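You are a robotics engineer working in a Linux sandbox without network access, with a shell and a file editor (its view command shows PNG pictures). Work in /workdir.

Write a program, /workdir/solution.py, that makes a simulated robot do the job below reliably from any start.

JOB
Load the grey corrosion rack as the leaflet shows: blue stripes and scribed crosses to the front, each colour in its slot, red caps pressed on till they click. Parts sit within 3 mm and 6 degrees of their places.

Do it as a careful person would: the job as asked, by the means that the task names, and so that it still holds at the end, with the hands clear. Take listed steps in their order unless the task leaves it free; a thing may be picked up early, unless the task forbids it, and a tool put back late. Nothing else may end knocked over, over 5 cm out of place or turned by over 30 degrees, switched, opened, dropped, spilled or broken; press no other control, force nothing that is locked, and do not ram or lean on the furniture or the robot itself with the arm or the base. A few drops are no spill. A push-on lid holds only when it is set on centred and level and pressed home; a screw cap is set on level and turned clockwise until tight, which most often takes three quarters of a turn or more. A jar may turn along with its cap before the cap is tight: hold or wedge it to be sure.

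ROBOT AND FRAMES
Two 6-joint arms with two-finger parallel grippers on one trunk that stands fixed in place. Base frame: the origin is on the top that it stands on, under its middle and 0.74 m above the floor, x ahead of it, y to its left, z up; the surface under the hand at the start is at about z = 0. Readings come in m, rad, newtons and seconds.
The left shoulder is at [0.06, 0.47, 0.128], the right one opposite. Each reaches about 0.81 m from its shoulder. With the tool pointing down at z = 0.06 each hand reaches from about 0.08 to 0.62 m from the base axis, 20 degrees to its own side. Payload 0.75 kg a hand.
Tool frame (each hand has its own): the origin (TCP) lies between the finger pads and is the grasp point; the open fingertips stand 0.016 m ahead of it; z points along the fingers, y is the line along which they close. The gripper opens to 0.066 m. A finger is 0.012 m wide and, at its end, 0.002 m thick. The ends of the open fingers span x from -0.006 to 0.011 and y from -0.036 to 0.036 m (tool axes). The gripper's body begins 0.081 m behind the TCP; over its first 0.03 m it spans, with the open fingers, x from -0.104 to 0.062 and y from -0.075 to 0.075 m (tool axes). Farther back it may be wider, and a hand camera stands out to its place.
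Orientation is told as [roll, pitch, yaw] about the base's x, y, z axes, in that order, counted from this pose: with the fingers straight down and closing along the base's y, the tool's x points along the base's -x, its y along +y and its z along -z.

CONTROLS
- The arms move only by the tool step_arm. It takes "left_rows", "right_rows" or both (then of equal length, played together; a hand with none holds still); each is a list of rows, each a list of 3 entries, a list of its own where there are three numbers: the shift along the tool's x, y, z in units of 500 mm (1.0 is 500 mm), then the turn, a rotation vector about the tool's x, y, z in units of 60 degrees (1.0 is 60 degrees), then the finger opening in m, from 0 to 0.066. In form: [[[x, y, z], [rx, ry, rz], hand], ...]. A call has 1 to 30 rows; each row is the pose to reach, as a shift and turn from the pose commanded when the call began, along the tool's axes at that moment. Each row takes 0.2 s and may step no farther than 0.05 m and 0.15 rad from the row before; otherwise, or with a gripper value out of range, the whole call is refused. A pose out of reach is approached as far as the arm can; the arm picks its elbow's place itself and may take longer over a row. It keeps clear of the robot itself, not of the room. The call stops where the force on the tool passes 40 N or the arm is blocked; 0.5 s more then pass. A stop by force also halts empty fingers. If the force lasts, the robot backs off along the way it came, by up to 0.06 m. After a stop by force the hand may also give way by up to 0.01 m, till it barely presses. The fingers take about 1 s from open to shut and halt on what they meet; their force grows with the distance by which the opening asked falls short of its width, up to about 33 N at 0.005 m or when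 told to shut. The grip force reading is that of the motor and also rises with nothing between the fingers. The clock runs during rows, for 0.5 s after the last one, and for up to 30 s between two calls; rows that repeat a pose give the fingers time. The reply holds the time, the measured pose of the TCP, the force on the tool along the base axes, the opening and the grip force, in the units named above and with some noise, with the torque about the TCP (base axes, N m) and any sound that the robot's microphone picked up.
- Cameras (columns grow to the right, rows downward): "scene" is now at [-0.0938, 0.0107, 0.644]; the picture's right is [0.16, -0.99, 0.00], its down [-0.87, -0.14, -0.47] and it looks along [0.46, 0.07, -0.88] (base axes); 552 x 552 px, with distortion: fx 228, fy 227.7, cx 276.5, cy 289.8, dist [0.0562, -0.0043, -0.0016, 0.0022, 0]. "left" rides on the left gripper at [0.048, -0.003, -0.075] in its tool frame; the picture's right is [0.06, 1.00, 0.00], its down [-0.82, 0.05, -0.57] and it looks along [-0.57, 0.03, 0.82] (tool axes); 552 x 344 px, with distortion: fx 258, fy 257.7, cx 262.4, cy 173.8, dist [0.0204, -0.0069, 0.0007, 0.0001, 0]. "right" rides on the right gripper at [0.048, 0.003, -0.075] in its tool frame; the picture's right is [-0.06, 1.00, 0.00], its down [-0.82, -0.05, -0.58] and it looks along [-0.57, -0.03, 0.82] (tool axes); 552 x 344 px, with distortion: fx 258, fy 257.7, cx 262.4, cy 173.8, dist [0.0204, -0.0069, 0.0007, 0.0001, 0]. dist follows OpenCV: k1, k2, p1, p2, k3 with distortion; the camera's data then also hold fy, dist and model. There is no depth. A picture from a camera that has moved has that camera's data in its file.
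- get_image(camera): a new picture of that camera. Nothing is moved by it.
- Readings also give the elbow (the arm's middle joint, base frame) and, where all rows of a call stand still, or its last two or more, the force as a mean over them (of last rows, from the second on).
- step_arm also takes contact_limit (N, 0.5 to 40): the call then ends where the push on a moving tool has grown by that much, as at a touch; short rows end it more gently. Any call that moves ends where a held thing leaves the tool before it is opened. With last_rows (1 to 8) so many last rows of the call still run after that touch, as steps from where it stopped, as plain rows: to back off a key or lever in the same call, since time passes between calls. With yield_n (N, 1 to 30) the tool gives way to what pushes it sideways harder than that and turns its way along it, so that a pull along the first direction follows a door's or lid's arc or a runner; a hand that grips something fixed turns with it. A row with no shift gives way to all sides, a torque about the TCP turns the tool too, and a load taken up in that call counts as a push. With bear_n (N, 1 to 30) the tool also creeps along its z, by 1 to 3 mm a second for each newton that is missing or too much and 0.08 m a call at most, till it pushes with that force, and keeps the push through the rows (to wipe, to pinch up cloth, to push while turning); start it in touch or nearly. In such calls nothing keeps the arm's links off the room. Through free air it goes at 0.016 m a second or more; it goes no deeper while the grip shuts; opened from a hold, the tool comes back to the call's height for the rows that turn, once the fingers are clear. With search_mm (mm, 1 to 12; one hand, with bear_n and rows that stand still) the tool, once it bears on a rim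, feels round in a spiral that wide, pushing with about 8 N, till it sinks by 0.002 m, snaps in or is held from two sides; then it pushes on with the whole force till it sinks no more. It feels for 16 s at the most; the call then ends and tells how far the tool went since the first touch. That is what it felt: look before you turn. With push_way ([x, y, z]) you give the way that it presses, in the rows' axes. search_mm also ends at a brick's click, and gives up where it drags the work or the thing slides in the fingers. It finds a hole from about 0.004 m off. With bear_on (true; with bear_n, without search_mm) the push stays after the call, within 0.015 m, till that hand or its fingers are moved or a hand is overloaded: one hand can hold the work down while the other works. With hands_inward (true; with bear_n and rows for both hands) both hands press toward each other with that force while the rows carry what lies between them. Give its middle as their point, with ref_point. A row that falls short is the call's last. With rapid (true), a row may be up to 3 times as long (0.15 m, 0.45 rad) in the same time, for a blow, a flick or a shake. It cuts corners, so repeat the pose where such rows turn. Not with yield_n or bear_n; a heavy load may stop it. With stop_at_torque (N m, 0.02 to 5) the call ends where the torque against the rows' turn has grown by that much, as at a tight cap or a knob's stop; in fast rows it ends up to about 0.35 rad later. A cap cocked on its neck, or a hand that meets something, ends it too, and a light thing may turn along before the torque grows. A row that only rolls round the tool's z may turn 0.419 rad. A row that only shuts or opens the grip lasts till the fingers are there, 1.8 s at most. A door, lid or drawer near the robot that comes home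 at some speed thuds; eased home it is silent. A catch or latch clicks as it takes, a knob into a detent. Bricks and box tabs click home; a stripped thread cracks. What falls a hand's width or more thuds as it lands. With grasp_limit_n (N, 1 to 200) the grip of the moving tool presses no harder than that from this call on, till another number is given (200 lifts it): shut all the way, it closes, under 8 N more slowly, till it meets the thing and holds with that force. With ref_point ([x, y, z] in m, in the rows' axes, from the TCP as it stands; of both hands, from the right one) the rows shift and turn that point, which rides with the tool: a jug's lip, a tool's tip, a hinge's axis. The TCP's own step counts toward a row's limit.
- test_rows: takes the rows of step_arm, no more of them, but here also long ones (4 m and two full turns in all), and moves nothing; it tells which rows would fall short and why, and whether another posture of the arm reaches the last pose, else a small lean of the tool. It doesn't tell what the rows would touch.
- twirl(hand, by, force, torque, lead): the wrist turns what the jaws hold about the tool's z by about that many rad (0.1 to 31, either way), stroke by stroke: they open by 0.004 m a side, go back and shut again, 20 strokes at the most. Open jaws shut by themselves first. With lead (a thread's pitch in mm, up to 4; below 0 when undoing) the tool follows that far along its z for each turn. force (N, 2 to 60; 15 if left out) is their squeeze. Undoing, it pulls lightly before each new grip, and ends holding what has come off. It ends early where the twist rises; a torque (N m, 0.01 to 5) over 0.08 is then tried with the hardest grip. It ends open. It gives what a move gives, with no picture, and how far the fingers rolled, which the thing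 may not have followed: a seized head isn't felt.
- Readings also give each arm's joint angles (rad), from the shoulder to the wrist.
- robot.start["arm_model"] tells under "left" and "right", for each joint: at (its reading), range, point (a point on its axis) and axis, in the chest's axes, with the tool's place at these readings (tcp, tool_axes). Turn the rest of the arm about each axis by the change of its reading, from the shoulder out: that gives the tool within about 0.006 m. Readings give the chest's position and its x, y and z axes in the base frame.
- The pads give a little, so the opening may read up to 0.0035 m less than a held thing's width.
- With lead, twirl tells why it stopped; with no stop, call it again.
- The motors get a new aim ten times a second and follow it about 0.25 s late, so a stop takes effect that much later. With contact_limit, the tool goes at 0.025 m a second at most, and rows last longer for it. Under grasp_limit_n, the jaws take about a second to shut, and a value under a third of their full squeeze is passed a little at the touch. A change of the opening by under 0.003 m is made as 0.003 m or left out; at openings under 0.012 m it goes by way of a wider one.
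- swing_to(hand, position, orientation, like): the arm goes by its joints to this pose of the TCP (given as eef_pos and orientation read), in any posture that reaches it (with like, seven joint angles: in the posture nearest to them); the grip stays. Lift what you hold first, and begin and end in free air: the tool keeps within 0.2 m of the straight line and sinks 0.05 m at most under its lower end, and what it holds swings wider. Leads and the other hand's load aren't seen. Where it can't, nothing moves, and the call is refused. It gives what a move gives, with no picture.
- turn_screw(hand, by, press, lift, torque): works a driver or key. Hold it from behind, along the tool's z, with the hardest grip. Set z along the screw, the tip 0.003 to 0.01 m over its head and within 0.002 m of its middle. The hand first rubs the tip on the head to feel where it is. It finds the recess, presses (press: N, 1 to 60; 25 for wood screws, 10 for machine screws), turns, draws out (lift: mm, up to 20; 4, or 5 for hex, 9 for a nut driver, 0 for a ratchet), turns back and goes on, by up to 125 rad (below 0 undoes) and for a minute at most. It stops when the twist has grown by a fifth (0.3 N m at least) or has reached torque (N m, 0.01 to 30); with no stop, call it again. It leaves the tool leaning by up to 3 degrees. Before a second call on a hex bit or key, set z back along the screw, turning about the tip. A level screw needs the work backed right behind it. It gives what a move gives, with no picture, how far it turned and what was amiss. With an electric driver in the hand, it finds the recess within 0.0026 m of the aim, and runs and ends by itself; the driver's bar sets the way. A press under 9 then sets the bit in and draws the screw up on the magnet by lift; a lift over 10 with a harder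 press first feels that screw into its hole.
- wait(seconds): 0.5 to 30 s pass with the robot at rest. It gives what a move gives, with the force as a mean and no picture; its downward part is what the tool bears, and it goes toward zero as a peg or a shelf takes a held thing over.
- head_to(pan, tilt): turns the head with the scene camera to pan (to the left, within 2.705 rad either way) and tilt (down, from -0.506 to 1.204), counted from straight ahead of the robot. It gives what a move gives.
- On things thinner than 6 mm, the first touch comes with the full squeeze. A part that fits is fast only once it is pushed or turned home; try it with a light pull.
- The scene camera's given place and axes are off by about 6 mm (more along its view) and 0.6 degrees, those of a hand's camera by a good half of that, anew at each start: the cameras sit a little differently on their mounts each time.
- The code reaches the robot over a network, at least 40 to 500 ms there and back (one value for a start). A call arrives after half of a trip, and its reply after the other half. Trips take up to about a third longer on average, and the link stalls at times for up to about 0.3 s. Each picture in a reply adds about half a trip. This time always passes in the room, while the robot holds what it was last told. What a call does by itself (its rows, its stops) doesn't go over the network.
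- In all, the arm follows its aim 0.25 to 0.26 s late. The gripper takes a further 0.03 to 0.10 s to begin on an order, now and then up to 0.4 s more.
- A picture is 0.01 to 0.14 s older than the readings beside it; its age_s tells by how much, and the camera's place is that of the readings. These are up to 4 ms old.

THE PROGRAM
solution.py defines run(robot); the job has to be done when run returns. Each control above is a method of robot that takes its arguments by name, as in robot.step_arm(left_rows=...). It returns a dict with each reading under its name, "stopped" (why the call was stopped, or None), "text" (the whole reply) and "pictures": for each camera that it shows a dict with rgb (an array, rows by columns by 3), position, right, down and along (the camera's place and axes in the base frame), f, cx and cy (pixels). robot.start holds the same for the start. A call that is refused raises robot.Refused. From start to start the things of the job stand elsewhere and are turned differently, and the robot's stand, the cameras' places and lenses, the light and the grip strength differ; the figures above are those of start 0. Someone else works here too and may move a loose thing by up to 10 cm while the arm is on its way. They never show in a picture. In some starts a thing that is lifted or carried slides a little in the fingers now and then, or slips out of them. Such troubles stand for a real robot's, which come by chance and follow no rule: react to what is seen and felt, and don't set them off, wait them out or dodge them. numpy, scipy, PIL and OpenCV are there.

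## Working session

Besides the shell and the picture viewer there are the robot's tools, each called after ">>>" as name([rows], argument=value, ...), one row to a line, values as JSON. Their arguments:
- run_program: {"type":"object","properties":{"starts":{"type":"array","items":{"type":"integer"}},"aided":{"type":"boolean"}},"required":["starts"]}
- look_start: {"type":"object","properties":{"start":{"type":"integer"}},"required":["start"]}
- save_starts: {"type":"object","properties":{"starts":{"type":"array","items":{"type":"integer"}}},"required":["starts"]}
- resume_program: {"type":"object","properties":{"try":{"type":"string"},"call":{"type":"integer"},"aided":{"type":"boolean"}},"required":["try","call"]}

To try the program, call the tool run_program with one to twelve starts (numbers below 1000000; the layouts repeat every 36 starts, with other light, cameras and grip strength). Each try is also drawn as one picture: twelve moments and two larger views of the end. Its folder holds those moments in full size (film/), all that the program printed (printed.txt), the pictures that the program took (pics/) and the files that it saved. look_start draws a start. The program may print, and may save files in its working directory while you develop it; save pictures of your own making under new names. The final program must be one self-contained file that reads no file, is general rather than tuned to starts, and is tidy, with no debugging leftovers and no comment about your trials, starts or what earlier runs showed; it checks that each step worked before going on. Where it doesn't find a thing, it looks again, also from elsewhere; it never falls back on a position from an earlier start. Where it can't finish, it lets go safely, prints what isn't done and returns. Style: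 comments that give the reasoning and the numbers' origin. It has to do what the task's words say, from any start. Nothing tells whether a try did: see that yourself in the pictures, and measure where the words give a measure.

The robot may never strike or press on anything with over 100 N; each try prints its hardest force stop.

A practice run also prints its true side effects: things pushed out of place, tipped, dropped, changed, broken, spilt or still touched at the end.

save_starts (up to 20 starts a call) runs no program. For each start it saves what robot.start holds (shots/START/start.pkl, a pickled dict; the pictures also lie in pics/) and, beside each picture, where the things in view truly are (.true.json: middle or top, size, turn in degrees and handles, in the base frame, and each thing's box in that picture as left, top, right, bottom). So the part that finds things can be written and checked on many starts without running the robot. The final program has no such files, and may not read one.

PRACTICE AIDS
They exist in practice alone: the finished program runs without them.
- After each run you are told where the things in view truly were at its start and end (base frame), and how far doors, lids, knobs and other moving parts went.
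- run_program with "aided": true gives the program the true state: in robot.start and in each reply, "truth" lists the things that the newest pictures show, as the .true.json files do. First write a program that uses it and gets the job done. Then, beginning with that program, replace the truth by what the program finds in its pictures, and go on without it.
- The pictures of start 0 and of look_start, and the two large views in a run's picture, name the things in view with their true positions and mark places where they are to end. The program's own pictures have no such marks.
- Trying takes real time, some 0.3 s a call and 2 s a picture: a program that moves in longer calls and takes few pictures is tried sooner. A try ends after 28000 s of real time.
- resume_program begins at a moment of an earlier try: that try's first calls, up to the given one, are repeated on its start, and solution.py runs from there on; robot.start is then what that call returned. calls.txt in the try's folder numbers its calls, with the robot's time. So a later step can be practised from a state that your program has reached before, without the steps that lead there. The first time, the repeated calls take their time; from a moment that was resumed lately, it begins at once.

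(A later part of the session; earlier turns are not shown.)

View /workdir/v/a.png

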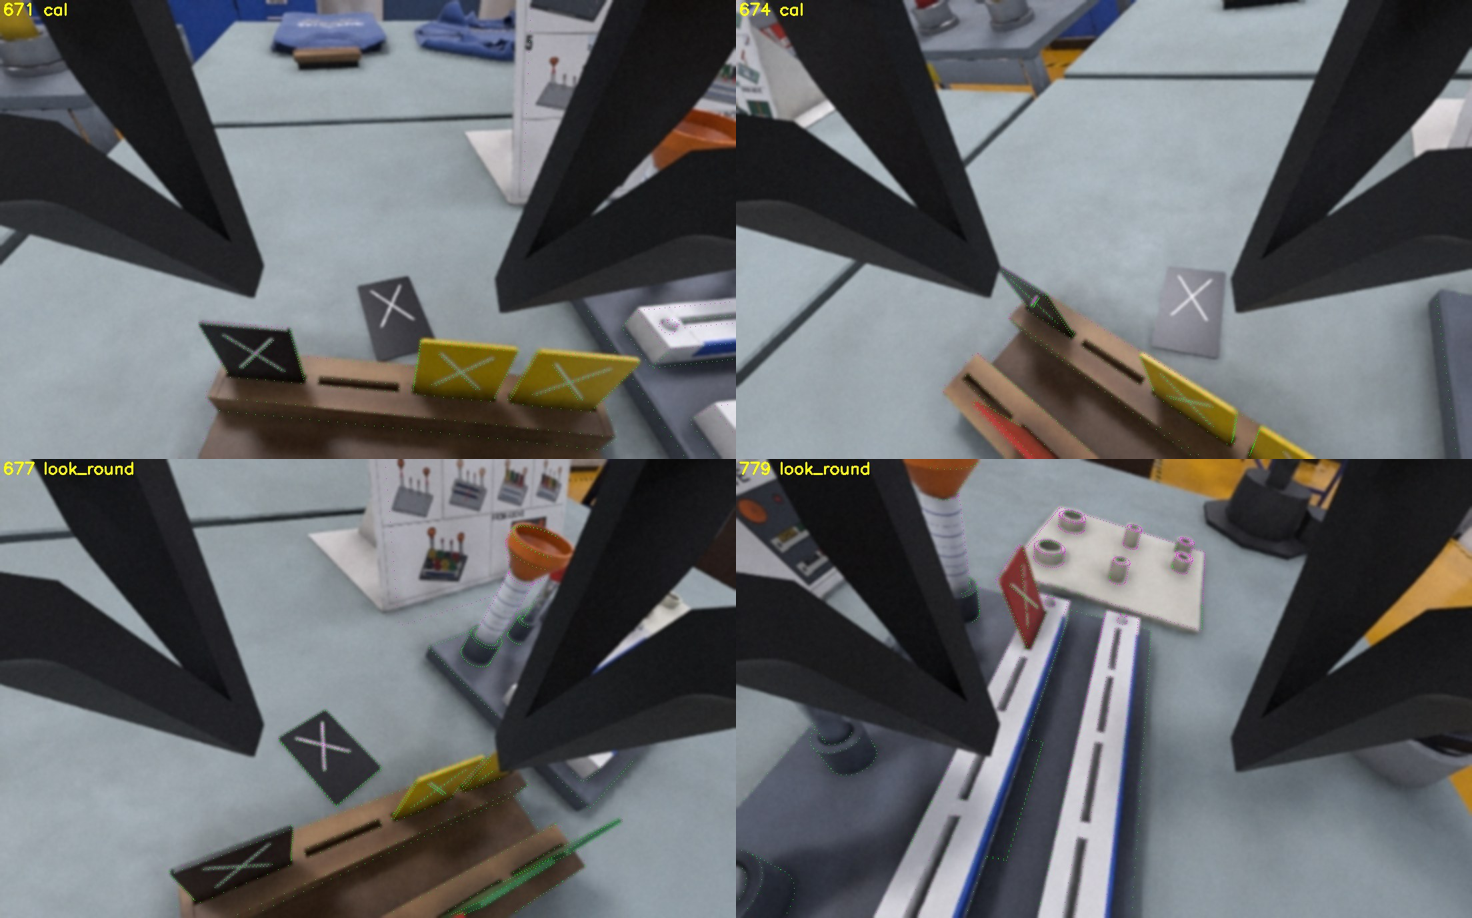

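```bash
cd /workdir && wc -l src/*.py && cat src/p4_vision.py
```

```text
   180 src/p1_geometry.py
   198 src/p2_arm.py
   399 src/p3_things.py
   270 src/p4_vision.py
   343 src/p5_find.py
   350 src/p6_plan.py
   558 src/p7_bench.py
   400 src/p8_job.py
   279 src/p9_job.py
  2977 total
from p3_things import *


# ----------------------------------------------------------------------------------------------
# Pictures: colours, and fitting the models' edges to them
# ----------------------------------------------------------------------------------------------

PANEL_COLOURS = ("red", "yellow", "green", "black")


def ramp(x, low, high):
    return np.clip((x - low) / (high - low), 0, 1)


class View:
    def __init__(self, picture):
        self.height, self.width = picture["rgb"].shape[:2]
        self.focal = np.array([picture["f"], picture.get("fy", picture["f"])])
        self.centre = np.array([picture["cx"], picture["cy"]])
        self.distortion = np.array(picture.get("dist", np.zeros(5)), float)
        U, _, V = np.linalg.svd(np.c_[picture["right"], picture["down"], picture["along"]])
        self.T = pose(U @ V, picture["position"])
        self.rgb = cv2.GaussianBlur(picture["rgb"].astype(np.float32), (0, 0), 0.7)
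        self.dx = cv2.Sobel(self.rgb, -1, 1, 0, scale=1 / 8)
        self.dy = cv2.Sobel(self.rgb, -1, 0, 1, scale=1 / 8)
        self.free = np.ones((self.height, self.width), bool)
        self.colours, self.layers = {}, {}
        self.limbs = []             # parts of the other arm, which may hide things

    @property
    def eye(self):
        return self.T[:3, 3]

    def pixels(self, points):
        """Pixels of points given in the camera's frame."""
        x, y = np.clip(points[:, :2] / points[:, 2:].clip(1e-3), -2, 2).T
        k1, k2, p1, p2, k3 = self.distortion
        r = x * x + y * y
        gain = 1 + r * (k1 + r * (k2 + r * k3))
        return np.stack([x * gain + 2 * p1 * x * y + p2 * (r + 2 * x * x),
                         y * gain + 2 * p2 * x * y + p1 * (r + 2 * y * y)], 1) * self.focal + self.centre

    def project(self, points):
        return self.pixels(apply(inv(self.T), np.reshape(points, (-1, 3))))

    def rays(self, uv):
        K = np.array([[self.focal[0], 0, self.centre[0]], [0, self.focal[1], self.centre[1]], UP])
        xy = cv2.undistortPoints(np.array(uv, float).reshape(-1, 1, 2), K, self.distortion)[:, 0]
        return np.c_[xy, np.ones(len(xy))] @ self.T[:3, :3].T

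    def on_level(self, uv, z):
        """Where the pixels' rays meet the level z."""
        rays = self.rays(uv)
        return self.eye + rays * (z - self.eye[2]) / rays[:, 2:].clip(None, -1e-3)

    def lookup(self, image, uv):
        u, v = np.round(uv[..., 0]).astype(int), np.round(uv[..., 1]).astype(int)
        return image[v.clip(0, self.height - 1), u.clip(0, self.width - 1)]

    def sees(self, uv, border=2):
        inside = (uv >= border) & (uv < (self.width - 1 - border, self.height - 1 - border))
        return inside.all(-1) & self.lookup(self.free, uv)

    def paint(self, hulls, grow=0):
        """Mask of the convex bodies with these corner points."""
        mask = np.zeros((self.height, self.width), np.uint8)
        for corners in hulls:
            points = apply(inv(self.T), corners)
            if points[:, 2].max() > 0.01:
                outline = cv2.convexHull(np.round(self.pixels(points) * 8).astype(np.int32))
                cv2.fillConvexPoly(mask, outline, 1, shift=3)
        if grow:
            mask = cv2.dilate(mask, cv2.getStructuringElement(cv2.MORPH_ELLIPSE, (2 * grow + 1,) * 2))
        return mask > 0

    def covered_by(self, things, grow=0):
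        return self.paint([apply(t.T, hull) for t in things for hull in t.shape.hulls], grow)

    def without(self, things):
        """This picture with the things blanked out."""
        view = copy(self)
        view.free, view.layers = self.free & ~self.covered_by(things, 1), {}
        return view

    def mask_fingers(self, tcp, gap, grow):
        hulls = []
        for side in (1, -1):
            sections = [[(x, side * (gap / 2 + y), s[0]) for x in s[1:3] for y in s[3:5]]
                        for s in FINGER * MM]
            hulls += [apply(tcp, a + b) for a, b in zip(sections, sections[1:])]
        self.free = ~self.paint(hulls, grow)

    def set_colours(self, table):
        """Colours are judged as ratios to the table's, which takes out cast and exposure.
        The bounds lie between the clusters that the things' pixels form in these ratios."""
        r, g, b = np.moveaxis(np.log((self.rgb + 4) / (table + 4)), -1, 0).astype(np.float32)
        u, v, light = r - g, g - b, np.log((self.rgb.sum(-1) + 12) / (table.sum() + 12))
        c = self.colours
        c["red"] = ramp(u, 0.25, 0.65) * ramp(0.45 * u - v, -0.1, 0.05)
        c["orange"] = ramp(u - 0.2 * v, 0.27, 0.4) * ramp(v - 0.45 * u, 0, 0.15) * ramp(u + v, 0.7, 1.1)
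        c["yellow"] = ramp(v, 0.5, 0.9) * ramp(-u, -0.5, -0.38)
        c["green"] = ramp(-u, 0.15, 0.45) * ramp(v, 0, 0.15)
        c["blue"] = ramp(-v, 0.22, 0.4)
        c["black"] = ramp(-light, 0.8, 1.2) * ramp(-np.hypot(u, v), -0.55, -0.4)
        c["grey"] = ramp(-v, 0.025, 0.07) * ramp(-light, 0.08, 0.25) * ramp(light, -1.5, -1.2)
        c["cream"] = ramp(u + v, 0.06, 0.12) * ramp(-u - v, -0.4, -0.3) * ramp(light, -0.3, -0.1)
        c["white"] = ramp(light, -0.1, 0.4)
        c["bright"] = ramp(light, 0.12, 0.28)
        c["panel"] = np.max([c[name] for name in PANEL_COLOURS], 0)
        c["wood or panel"] = np.maximum(c["panel"], ramp(u + v, 0.2, 0.4) * ramp(-light, 0.2, 0.5))

    def edges_of(self, thing, others):
        """The thing's edge points that show: in the base frame, as pixels, and their normals."""
        T = thing.T
        points, tangents = thing.shape.edges(apply(inv(T), self.eye))
        points, tangents = apply(T, points), tangents @ T[:3, :3].T
        uv = self.project(points)
        shown = self.sees(uv) & ((points - self.eye) @ self.T[:3, 2] > 0.02)
        way = thing.middle - self.eye
        reach = thing.shape.radius / np.linalg.norm(way)
        for other in {thing, *others, *self.limbs}:
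            to_other = other.middle - self.eye
            if angle(way, to_other) < 1.5 * (reach + other.shape.radius / np.linalg.norm(to_other)):
                back = inv(other.T)
                shown[shown] = ~other.shape.hides(apply(back, points[shown]), apply(back, self.eye))
        along = self.project(points[shown] + tangents[shown] * 1e-4) - uv[shown]
        along /= np.linalg.norm(along, axis=1, keepdims=True) + 1e-12
        return points[shown], uv[shown], along[:, ::-1] * (1, -1)

    def without_edges(self, things):
        """This picture with a band of 2 pixels each side of the things' edges blanked out."""
        view, known = copy(self), np.zeros(self.free.shape, np.uint8)
        for thing in things + self.limbs:
            known |= cv2.morphologyEx(self.covered_by([thing]).astype(np.uint8), cv2.MORPH_GRADIENT, np.ones((4, 4)))
            for uv, (nx, ny) in zip(*self.edges_of(thing, things)[1:]):
                cv2.line(known, *[tuple(np.round(uv + (s * ny, -s * nx)).astype(int).tolist()) for s in (3, -3)], 1, 3)
        view.free, view.layers = self.free & (known == 0), {}
        return view

    def unexplained(self, things):
        """Mask of the sharp edges that none of the things accounts for."""
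        flat = [t for t in things if t.kind in (RACK, TRAY)]
        known = self.covered_by([t for t in things + self.limbs if t not in flat], 3)
        known |= cv2.dilate((~self.without_edges(flat).free).astype(np.uint8), np.ones((5, 5))) > 0
        sharp = (np.sqrt((self.dx ** 2 + self.dy ** 2).mean(-1)) > 5) & ~known
        return cv2.morphologyEx(sharp.astype(np.uint8), cv2.MORPH_CLOSE, np.ones((5, 5))) > 0

    def match(self, uv, normals, reach):
        """For each edge point: how far along its normal the picture's edge lies, and a weight."""
        offsets = np.arange(-reach - 1, reach + 1.01, 0.5)
        spots = uv[:, None] + offsets[:, None] * normals[:, None]
        slope = 0
        for k in (-1, 0, 1):
            grid = (spots + k * normals[:, None, ::-1] * (1, -1)).astype(np.float32)
            for image, n in ((self.dx, normals[:, None, :1]), (self.dy, normals[:, None, 1:])):
                slope = slope + cv2.remap(image, grid, None, cv2.INTER_LINEAR) * n / 3
        slope = np.sqrt((slope ** 2).mean(-1)) * self.sees(spots, 1)
        before, mid, after = slope[:, :-2], slope[:, 1:-1], slope[:, 2:]
        peak = (mid >= before) & (mid > after) & (before > 0) & (after > 0)
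        best = (peak * mid / (mid + 6) * np.exp(-(offsets[1:-1] / reach) ** 2)).argmax(1)
        peak, a, b, c = (x[np.arange(len(best)), best] for x in (peak, before, mid, after))
        miss = offsets[best + 1] + 0.25 * (a - c) / np.minimum(a - 2 * b + c, -1e-6)
        # The grain gives slopes of up to about 1.5 grey levels a pixel.
        return miss * peak, peak * (b > 1.5) * b * b / (b * b + 9)

    def evidence(self, colour, blur):
        """Four images for correlation: edge direction (doubled angle) and the colour's slope."""
        if (colour, blur) not in self.layers:
            power = (self.dx ** 2 + self.dy ** 2).mean(-1) + 1e-6
            weight = 1 / ((np.sqrt(power) + 3) * np.sqrt(power))
            layers = [(self.dx ** 2 - self.dy ** 2).mean(-1) * weight,
                      (2 * self.dx * self.dy).mean(-1) * weight]
            for order in ((1, 0), (0, 1)):
                layers.append(cv2.Sobel(self.colours[colour], cv2.CV_32F, *order, scale=3 / 8)
                              if colour else 0 * weight)
            image = np.dstack(layers).astype(np.float32) * self.free[..., None]
            self.layers[colour, blur] = cv2.GaussianBlur(image, (0, 0), blur) * np.float32(blur ** 0.5)
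        return self.layers[colour, blur]

    def best_shift(self, group, others, reach):
        """The shift in the picture that lays the group's edges best on it, and a score."""
        found = [self.edges_of(thing, others) for thing in group]
        uv, normals = np.vstack([f[1] for f in found]), np.vstack([f[2] for f in found])
        if len(uv) < 8:
            return 0.0, np.zeros(2)
        # On the outline, the thing's colour has to grow towards the inside.
        mask = self.covered_by(group).astype(np.float32)
        inward = self.lookup(mask, uv + 2 * normals) - self.lookup(mask, uv - 2 * normals)
        nx, ny = normals.T
        spots = np.round(uv).astype(int)
        low, size = spots.min(0), np.ptp(spots, axis=0) + 1
        kernel = np.zeros((size[1], size[0], 4), np.float32)
        np.add.at(kernel, tuple((spots - low).T[::-1]),
                  np.c_[nx * nx - ny * ny, 2 * nx * ny, inward * nx, inward * ny] / (len(uv) + 10))
        image = self.evidence(group[0].colour, int(1 + size.max() / 130))
        image = cv2.copyMakeBorder(image, *[reach] * 4, cv2.BORDER_CONSTANT)
        window = image[low[1]:low[1] + size[1] + 2 * reach, low[0]:low[0] + size[0] + 2 * reach]
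        _, score, _, spot = cv2.minMaxLoc(cv2.matchTemplate(window, kernel, cv2.TM_CCORR))
        return score, np.array(spot, float) - reach


def search(view, group, others, reach, yaws=(0,)):
    """Slide and turn the group's first thing on its level to where it fits the picture best."""
    thing = group[0]
    start, middle = thing.T, thing.middle
    pixels = int(np.clip(reach * view.focal[0] / np.linalg.norm(middle - view.eye), 3, 120))
    results = []
    for yaw in yaws:
        thing.T = at(*middle, yaw) @ at(*-middle) @ start
        score, shift = view.best_shift(group, others, pixels)
        step = view.on_level(view.project(middle) + shift, middle[2])[0] - middle
        results.append((score, shifted(thing.T, step)))
    score, thing.T = max(results, key=lambda result: result[0])
    return score


def sweep(views, thing, others, pads, count=3):
    """The few poses of a held thing that fit the pictures best, of all to which it can slide
    (10 mm) and swing between the pads. The steps move no point of it by more than 2 mm."""
    extent = np.linalg.norm(apply(inv(pads) @ thing.T, thing.shape.corners), axis=1).max()
    swings, slides = np.arange(-12, 13) * min(2 * MM / extent, 3 * DEG), np.arange(-5, 6) * 2 * MM
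    moves = np.array([pose(rot_y(a), (x, 0, z)) for a, x, z in product(swings, slides, slides)])
    moves, score = pads @ moves @ inv(pads), np.zeros(len(moves))
    for view in views:
        points, _, normals = view.edges_of(thing, others)
        every = len(points) // 150 + 1
        points, (nx, ny) = points[::every], normals[::every].T
        moved = points @ moves[:, :3, :3].transpose(0, 2, 1) + moves[:, None, :3, 3]
        blur = int(1.5 + 0.5 * MM * view.focal[0] / np.linalg.norm(thing.middle - view.eye))
        found = view.lookup(view.evidence(None, blur), view.project(moved).reshape(len(moves), -1, 2))
        score += (found[..., 0] @ (nx * nx - ny * ny) + found[..., 1] @ (2 * nx * ny)) / (len(points) + 20)
    peaks = np.flatnonzero(maximum_filter(score.reshape(len(swings), len(slides), -1), 3).ravel() == score)
    return [moves[k] @ thing.T for k in peaks[np.argsort(-score[peaks])[:count]]]


def fit(views, group, others, frame, spread, reaches=(4, 3, 2, 1.5, 1.5), expected=None):
    """Move the group's first thing till the edges lie on those in the pictures (Gauss-Newton,
    with outliers weighted down). It is expected at `expected`, give or take `spread` in the axes
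    of `frame`. Returns the share of the edge points that were found, and the information matrix."""
    thing = group[0]
    expected = thing.T if expected is None else expected
    x = difference(frame, thing.T @ inv(expected) @ frame)
    prior = np.diag(1 / np.array(spread) ** 2)
    share, information = 0.0, prior * 0
    for reach in reaches:
        rows, misses, weights = [], [], []
        for view in views:
            for member in group:
                points, uv, normals = view.edges_of(member, others)
                if len(points):
                    miss, weight = view.match(uv, normals, reach)
                    moves = [nudged(frame, step) @ inv(frame) for step in np.eye(6) * 1e-5]
                    rows.append(np.array([((view.project(apply(move, points)) - uv) * normals).sum(1)
                                          for move in moves]).T / 1e-5)
                    misses.append(miss)
                    weights.append(weight)
        if not rows:
            return 0.0, prior * 0
        J, miss, weight = np.vstack(rows), np.concatenate(misses), np.concatenate(weights)
        step = np.zeros(6)
        for k in range(5):
            scale = max(reach / (2 + k), 0.5)
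            # Neighbouring points share their errors, so each counts for less than one.
            w = 0.3 * weight / (1 + ((miss - J @ step) / scale) ** 2) ** 2 / scale ** 2
            information = J.T @ (J * w[:, None])
            step = np.linalg.solve(information + prior, J.T @ (w * miss) - prior @ x)
        x += step
        thing.T = nudged(frame, x) @ inv(frame) @ expected
        share = ((weight > 0.25) & (np.abs(miss - J @ step) < 1)).sum() / (len(miss) + 5)
    return share, information
```

```bash
cd /workdir && cat src/p5_find.py
```

```text
from p4_vision import *


# ----------------------------------------------------------------------------------------------
# Finding things in one picture
# ----------------------------------------------------------------------------------------------

TABLE_LOW, TABLE_HIGH = np.array([0.0, -0.72]), np.array([0.8, 0.72])    # the part that is searched
ON_LEVEL = (0.02, 0.02, 0.3 * MM, 0.002, 0.002, 0.3)       # free to slide and turn, but resting


FLIPS = ((1, 1, 1), (1, -1, -1), (-1, -1, 1), (-1, 1, -1))    # half turns about a thing's own axes
VOTE_WEIGHT = 1.5


def on_table(points):
    return ((points[..., :2] > TABLE_LOW) & (points[..., :2] < TABLE_HIGH)).all(-1)


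def support(things, point):
    """The flat thing under this point (None for the table), and the height of its top."""
    for thing in things:
        top = {RACK: RACK_TOP, TRAY: TRAY_TOP}.get(thing.kind)
        if top and np.all(np.abs(apply(inv(thing.T), point)[:2]) < thing.shape.boxes[0][1, :2]):
            return thing, top * MM
    return None, 0.0


def group_of(thing, things):
    """The thing, with those that sit in it so snugly that their edges show its place too."""
    snug = {STAND: PANEL, RACK: BAR}.get(thing.kind)
    return [thing] + [t for t in things if t.carrier is thing and t.seat and t.kind is snug]


def blobs(view, mask, kind):
    """Middles of the patches in the mask that could be a thing of this kind, largest first."""
    joined = cv2.morphologyEx((mask & view.free).astype(np.uint8), cv2.MORPH_CLOSE, np.ones((3, 3)))
    _, _, stats, centres = cv2.connectedComponentsWithStats(joined)
    height = apply(kind.rests[0], kind.shape.middle)[2]
    sides = np.sort(np.ptp(kind.shape.corners, axis=0))
    found = []
    for area, uv in zip(stats[1:, cv2.CC_STAT_AREA], centres[1:]):
        point = view.on_level(uv, height)[0]
        scale = view.focal[0] / ((point - view.eye) @ view.T[:3, 2])
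        if on_table(point) and 0.08 < area / (sides[1] * sides[2] * scale ** 2) < 5:
            found.append((area, tuple(uv)))
    return [np.array(uv) for _, uv in sorted(found, reverse=True)]


def coverage(view, thing, others):
    """How much of the thing's outline in the picture is filled with its colour."""
    if thing.colour is None:
        return 0.5
    points = np.vstack([apply(thing.T, hull.mean(0) + share * (hull - hull.mean(0)))
                        for hull in thing.shape.hulls for share in (0.2, 0.45, 0.7)])
    shown = view.sees(view.project(points))
    for other in others + view.limbs:
        if other is not thing and other is not thing.carrier:
            back = inv(other.T)
            shown &= ~other.shape.hides(apply(back, points), apply(back, view.eye))
    return view.lookup(view.colours[thing.colour], view.project(points))[shown].sum() / (shown.sum() + 1)


def showing(view, thing, others):
    """1 if enough of the thing's edges are in plain view to judge by, else less."""
    edges = len(thing.shape.edges(apply(inv(thing.T), view.eye))[0])
    return min(1, len(view.edges_of(thing, others)[0]) / (0.3 * edges))


def plausibility(view, thing, others, sunk=False):
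    """Less than 1 if little of the thing shows, or if it would be stuck in another. The models
    have no holes, so a part that may have sunk into one is allowed a fifth of itself in there."""
    skin = apply(thing.T, thing.kind.skin)
    stuck = any((other.shape.distance(apply(inv(other.T), skin)) < -4 * MM - other.doubt / 2).mean() > 0.2 * sunk
                for other in others if other.carrier is not thing)
    return showing(view, thing, others) * (0.4 if stuck else 1)


def footings(view, kind, others, uv):
    """Each resting pose with each top that a thing at this pixel may have under it. Near the edge
    of the tray or the rack that may be the table as well."""
    around = 8 * MM * np.array([(0, 0, 0), (1, 0, 0), (-1, 0, 0), (0, 1, 0), (0, -1, 0)])
    for rest in kind.rests:
        points = view.on_level(uv, apply(rest, kind.shape.middle)[2] + 0.01) + around
        tops = [support([] if kind in (RACK, TRAY, STAND, LEAFLET) else others, point) for point in points]
        yield from product([rest], dict.fromkeys(tops))


def recognise(view, thing, things, uv, reach):
    """Try each way in which the thing can rest near this pixel; keep the best, return its score."""
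    kind, group = thing.kind, group_of(thing, things)
    others = [t for t in things if t is not thing]
    step, results = 10 * DEG, []
    for rest, (carrier, level) in footings(view, kind, others, uv):
        middle = apply(rest, kind.shape.middle)
        point = view.on_level(uv, middle[2] + level)[0]
        upright, trials = kind.turned and abs(rest[2, 2]) > 0.9, []
        for yaw in [0] if upright else np.arange(-kind.swivel * DEG, kind.swivel * DEG, step):
            thing.put(at(*point, yaw) @ at(*-middle) @ rest, carrier)
            trials.append((search(view, group, others, reach), thing.T))
        scores = np.array([score for score, _ in trials])
        peaks = np.flatnonzero(maximum_filter(scores, 3, mode="wrap") == scores)
        for T in [trials[k][1] for k in peaks[np.argsort(-scores[peaks])[:4]]]:
            thing.put(T, carrier)
            search(view, group, others, reach / 3, [0] if upright else np.linspace(-step, step, 5) / 2)
            score = fit([view], group, others, at(*thing.middle), ON_LEVEL)[0] / 2
            score = (score + view.best_shift(group, others, 1)[0]) * plausibility(view, thing, others)
            # From afar, a standing funnel looks much like one that lies a little farther off.
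            results.append((score * (1.15 if upright and kind is FUNNEL else 1), thing.T, carrier))
    score, T, carrier = max(results, key=lambda result: result[0])
    thing.put(T, carrier)
    return score


def discover(view, thing, things, tries=3):
    """Look for the thing at the largest patches of its colour, with all that could be taken for it
    blanked out. Returns a score, pose and carrier for each patch, the best first."""
    alike = {CAP: (FUNNEL, PANEL), BAR: (TRAY,), PANEL: (CAP, FUNNEL, STAND)}.get(thing.kind, ())
    others = [t for t in things if t is not thing and t.carrier is not thing]
    known = [t for t in others if t.kind in (thing.kind, *alike)]
    # The leaflet has pictures of all parts. Only a funnel is tall enough to show in front of it.
    known += [Thing(LEAFLET, t.T @ at(z=0.07 * (thing.kind is FUNNEL))) for t in others if t.kind is LEAFLET]
    if thing.colour:
        mask = view.colours["bright" if thing.kind is BAR else thing.colour] > (0.3 if thing.kind is CAP else 0.5)
    else:
        mask = view.unexplained(others)
    mask &= ~view.covered_by(known + [Thing(MOUNTS, STANDING)], 2)
    view, results = view.without(known), []
    for uv in blobs(view, mask, thing.kind)[:tries]:
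        score = recognise(view, thing, things, uv, max(0.6 * thing.shape.radius, 0.012))
        results.append((score, thing.T, thing.carrier))
    return sorted(results, key=lambda result: -result[0])


def votes(view, thing, others, points):
    """For each point: 1 if the picture speaks for the thing being there, -1 if against, else 0."""
    # Closing fills in a panel's cross. A colour that another thing accounts for tells nothing.
    size = int(4 * MM * view.focal[0] / np.linalg.norm(points.mean(0) - view.eye)) + 2
    image = 2 * cv2.morphologyEx(view.colours[thing.colour], cv2.MORPH_CLOSE, np.ones((size, size))) - 1
    alike = view.covered_by([t for t in others if t.colour == thing.colour or t.kind is LEAFLET], 1)
    uv = view.project(points)
    found = view.lookup(np.where(alike, image.clip(None, 0), image), uv) * view.sees(uv)
    for other in others + view.limbs:
        behind = np.flatnonzero(view.lookup(view.covered_by([other]), uv) & (found != 0))
        back = inv(other.T)
        found[behind[other.shape.hides(apply(back, points[behind]), apply(back, view.eye))]] = 0
    return found


def outlined(view, kind, turns, middles, blur):
    """For many poses at once: how much of the outline lies on edges of the same direction."""
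    points, tangents = kind.shape.edges(np.array([9.0, 0, 0]))
    every = slice(None, None, len(points) // 40 + 1)
    if kind.turned:
        side = np.cross(turns[:, :, 2], view.eye - middles)
        side /= np.linalg.norm(side, axis=1, keepdims=True)
        turns = np.stack([np.cross(side, turns[:, :, 2]), side, turns[:, :, 2]], 2)
    uv, ahead = (view.project((p[every] - kind.shape.middle) @ turns.transpose(0, 2, 1) + middles[:, None])
                 .reshape(len(turns), -1, 2) for p in (points, points + MM * tangents))
    (dx, dy), (c, s) = (ahead - uv).T, view.lookup(view.evidence(None, blur)[..., :2], uv).T * view.sees(uv).T
    found = (c * (dy * dy - dx * dx) - 2 * s * dx * dy) / (np.hypot(dx, dy) + 1e-6)
    return found.mean(0) * np.linalg.norm(view.eye - middles, axis=1) / (MM * view.focal[0])


def locate(views, thing, things, spot, homes, reach=0.05):
    """Poses in which a part may have come to lie: in any way within reach of the spot, or caught
    askew at one of these homes. The pictures vote for the cells of a grid by colour. Random poses
    then climb to where their outline lies on edges and the area they show gathers the most votes."""
    others, shape, random = [t for t in things if t is not thing], thing.shape, np.random.default_rng(0)
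    cell = (reach + shape.radius) / 32
    corner, size = np.r_[spot[:2] - 32 * cell, 0], (65, 65, int((max(spot[2], 0.05) + shape.radius) / cell) + 5)
    points = corner + cell * np.indices(size).reshape(3, -1).T
    inside = np.any([t.shape.distance(apply(inv(t.T), points)) < -3 * MM for t in others
                     if np.linalg.norm(t.middle - spot) < t.shape.radius + 0.2] + [points[:, 2] < 0], 0)
    grids = [np.where(inside, -0.5, votes(view, thing, others, points) if thing.kind in VIVID else 0.0) for view in views]
    grids = [gaussian_filter(grid.reshape(size), 0.5) for grid in grids]
    views = [view.without_edges(others) for view in views]
    skin = random.permutation(thing.kind.skin)[:60]
    normals = np.array([shape.distance(skin + d) - shape.distance(skin - d) for d in np.eye(3) * 3 * MM]).T
    normals = np.array([(1, 0, 0) if thing.kind is PANEL else unit(normal) for normal in normals])
    skin = 0.95 * (skin - shape.middle)

    def score(turns, middles, blur):
        cells, total = (skin @ turns.transpose(0, 2, 1) + middles[:, None] - corner) / cell, 0
        for view, grid in zip(views, grids):
            way = ((view.eye - middles)[:, None] @ turns)[:, 0]
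            area = np.abs(way @ normals.T) / np.linalg.norm(way, axis=1)[:, None]
            total = total + VOTE_WEIGHT * (map_coordinates(grid, cells.T, order=1, cval=-1).T * area).mean(1)
            total += outlined(view, thing.kind, turns, middles, blur)
        return total

    def climb(turns, middles):
        for blur, longest in ((5, 0.4), (3, 0.2), (2, 0.1)):
            scores = score(turns, middles, blur)
            for _ in range(25):
                kept = np.argsort(-scores)[:np.clip(len(scores) * 24 // 25, 150, 2500)]
                turns, middles, scores = turns[kept], middles[kept], scores[kept]
                steps = random.normal(0, longest, (2, len(middles), 3)) * 0.15 ** random.random((2, len(middles), 1))
                tried = Rotation.from_rotvec(steps[0]).as_matrix() @ turns, middles + steps[1] * shape.radius / 2
                new = score(*tried, blur)
                better = new > scores
                turns[better], middles[better], scores[better] = tried[0][better], tried[1][better], new[better]
        for _ in range(4):
            k = scores.argmax()
            # The outline is much the same with the part turned end over end, or back to front.
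            yield from (pose(turns[k] * flip, middles[k]) @ at(*-shape.middle) for flip in FLIPS[:4 - 2 * thing.kind.turned])
            scores[(np.linalg.norm(middles - middles[k], axis=1) < 0.1 * shape.radius)
                   & (np.abs(turns[:, :, 2] @ turns[k][:, 2]) > 0.99)] = -np.inf

    chance = (sum(grids).ravel().clip(0) ** 4 + 1e-3) * ~inside * np.exp(-(((points - spot) / reach) ** 2).sum(1) / 2)
    middles = points[random.choice(len(points), 10000, p=chance / chance.sum())]
    found = list(climb(Rotation.random(len(middles), random_state=0).as_matrix(), middles))
    for home in homes:
        if np.linalg.norm((home[:3, 3] - spot)[:2]) < 2 * reach:
            tilts = random.normal(0, {PANEL: (0.5, 0.1, 0.05), BAR: 0.07}.get(thing.kind, 0.3), (800, 3))
            turns = home[:3, :3] @ Rotation.from_rotvec(tilts).as_matrix()
            found += climb(turns, home[:3, 3] + turns @ shape.middle + random.uniform(0, 0.02, (800, 1)) * UP)
    return found


def borne_out(views, thing, things, freedom):
    """Fit a part's pose and tell how well the pictures bear it out: by how many more of its edge
    points are found than missed, which a mostly hidden pose cannot win, and by their share."""
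    others = [t for t in things if t is not thing]
    share = fit(views, [thing], things, at(*thing.middle), freedom, (6, 4, 3, 2, 1.5, 1.5))[0]
    if thing.kind in (ROD, TUBE) and abs(thing.T[2, 2]) < 0.5:
        # Edges that run on past its ends belong to something longer.
        beyond = [Thing(thing.kind, thing.T @ at(z=way * thing.shape.radius)) for way in (1.8, -1.8)]
        share -= max(0.25, *(fit(views, [t], others, t.T, spread(0.5, 0.5), [1.5])[0] for t in beyond)) - 0.25
    if thing.kind in VIVID:
        share *= min(1, np.median([coverage(view, thing, others) for view in views]) / 0.5)
    if thing.kind is BAR and np.nansum([slotted(view, thing, others) for view in views]) < 0:
        share *= 0.6
    share *= np.sort([plausibility(view, thing, others, True) for view in views])[-2:].mean()
    share *= apply(thing.T, thing.shape.corners)[:, 2].min() > -4 * MM
    return (share - 0.45) * (sum(len(view.edges_of(thing, things)[0]) for view in views) + 5), share


def unspun(T):
    """A round part's pose with its y axis level, which the grasps for it count on."""
    return T @ at(yaw=heading(T[2, :3]) + np.pi)


def laid_down(thing, things):
    """The pose in which the thing rests on the top below it that is nearest to its present one."""
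    T = unspun(thing.T) if thing.kind.turned else thing.T
    rest = max(thing.kind.rests, key=lambda rest: rest[2, :3] @ T[2, :3])
    turn = Rotation.align_vectors([T[2, :3]], [rest[2, :3]])[0].as_matrix()
    height = support(things, thing.middle)[1] + apply(rest, thing.shape.middle)[2]
    return pose(T[:3, :3] @ turn, (*thing.middle[:2], height)) @ at(*-thing.shape.middle)


def rolled_over(T, things):
    """The poses of a bar at T if it has rolled onto a side or onto its top."""
    middle = apply(T, BAR.shape.middle)
    spot = at(*middle[:2], support(things, middle)[1], heading(T[:3, 1]) - np.pi / 2)
    return [spot @ rolled(roll) for roll in (90, -90, 180)]


def samples(view, image, thing, points, others):
    """The image's values at these points of the thing (mm); nan where they are hidden."""
    points = apply(thing.T, np.array(points) * MM)
    uv = view.project(points)
    shown = view.sees(uv)
    for other in others:
        back = inv(other.T)
        shown &= ~other.shape.hides(apply(back, points), apply(back, view.eye))
    return np.where(shown, view.lookup(image, uv), np.nan)


def average(values):
    """Mean of the values that are known; nan if too few are."""
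    return np.nanmean(values) if np.isfinite(values).mean() > 0.3 else np.nan


def sample(view, image, thing, points, others):
    return average(samples(view, image, thing, points, others))


def read_stripe(view, bar, others):
    """Turn the bar's frame so that the blue stripe is at its front. If the face towards the camera
    is plain, the stripe is on the other one."""
    side = np.sign(apply(inv(bar.T), view.eye)[0])
    blue = sample(view, view.colours["blue"], bar, [(16 * side, y, 13) for y in range(-100, 101, 5)], others)
    if not (abs(unit(view.eye - bar.middle) @ bar.T[:3, 0]) > 0.2 and abs(blue - 0.35) > 0.15):
        return False
    if (blue > 0.35) != (side < 0):
        bar.T = bar.T @ at(yaw=np.pi)
    return True


def plain_spots(x):
    """Points (mm) on this face of a panel's upper half that are well clear of the cross."""
    return [(x, y, z) for y, z in (*product((-4, 0, 4), (60, 65, 70)), *product((-20, -16, 16, 20), (42, 45, 48)))]


def crossed(view, panel, others, x=-1):
    """Above 0 if this face of the panel shows the cross, below 0 if it is plain, nan if the picture
    cannot tell. The cross is the only thing on a panel that has much blue in it."""
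    if x * unit(view.eye - panel.middle) @ panel.T[:3, 0] < 0.25:
        return np.nan
    cross = [(x, 0.73 * s * d, 46.5 + d) for s, d in product((1, -1), range(-16, 17, 2))]
    blue, others = cv2.dilate(view.rgb[..., 2], np.ones((3, 3))), others + view.limbs
    return sample(view, blue, panel, cross, others) / sample(view, blue, panel, plain_spots(x), others) - 1.25


def slotted(view, bar, others):
    """Above 0 if the bar's top shows its slots, below 0 if it is plain, nan if the picture cannot
    tell. In shade the slots differ from the rest by only 10 %, but a plain face is even to 3 %."""
    if unit(view.eye - bar.middle) @ bar.T[:3, 2] < 0.25:
        return np.nan
    slots = np.array([(x, y + d, 22) for x, y, d in product((-1, 2), SLOT_Y, range(-20, 21, 4))])
    (front, middle, rear), blue = ([samples(view, image, bar, slots + (x, 0, 0), others + view.limbs) for x in (-7, 0, 7)]
                                   for image in (np.log(view.rgb.sum(-1) + 12), view.colours["blue"]))
    return average(np.abs(middle - (front + rear) / 2) - np.max(blue, 0)) - 0.06


def flips(thing):
    """The four poses of a panel or a bar that have the same outline, its present one first."""
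    centred = thing.T @ at(*thing.shape.middle)
    return [centred @ pose(np.diag(flip)) @ at(*-thing.shape.middle) for flip in FLIPS]


def orient(views, thing, things):
    """Give a panel or a bar the one of its flips that agrees best with its marks."""
    marked, results = crossed if thing.kind is PANEL else slotted, []
    for thing.T in flips(thing):
        evidence = np.nansum([marked(view, thing, things) for view in views])
        results.append((evidence + 0.02 * thing.T[2, 2] + 0.02 * (not results), thing.T))
    thing.T = max(results, key=lambda result: result[0])[1]


def read_panel(view, panel, others):
    """Read a standing panel's colour, and turn its frame so that the cross is at its front."""
    x = np.sign(apply(inv(panel.T), view.eye)[0])
    shares = [sample(view, view.colours[name], panel, plain_spots(x), others) for name in PANEL_COLOURS]
    cross = crossed(view, panel, others, x)
    if not np.max(shares) > 0.4 or np.isnan(cross):
        return False
    panel.colour = PANEL_COLOURS[np.argmax(shares)]
    if (cross > 0) != (x < 0):
        panel.T = panel.T @ at(yaw=np.pi)
    return True
```

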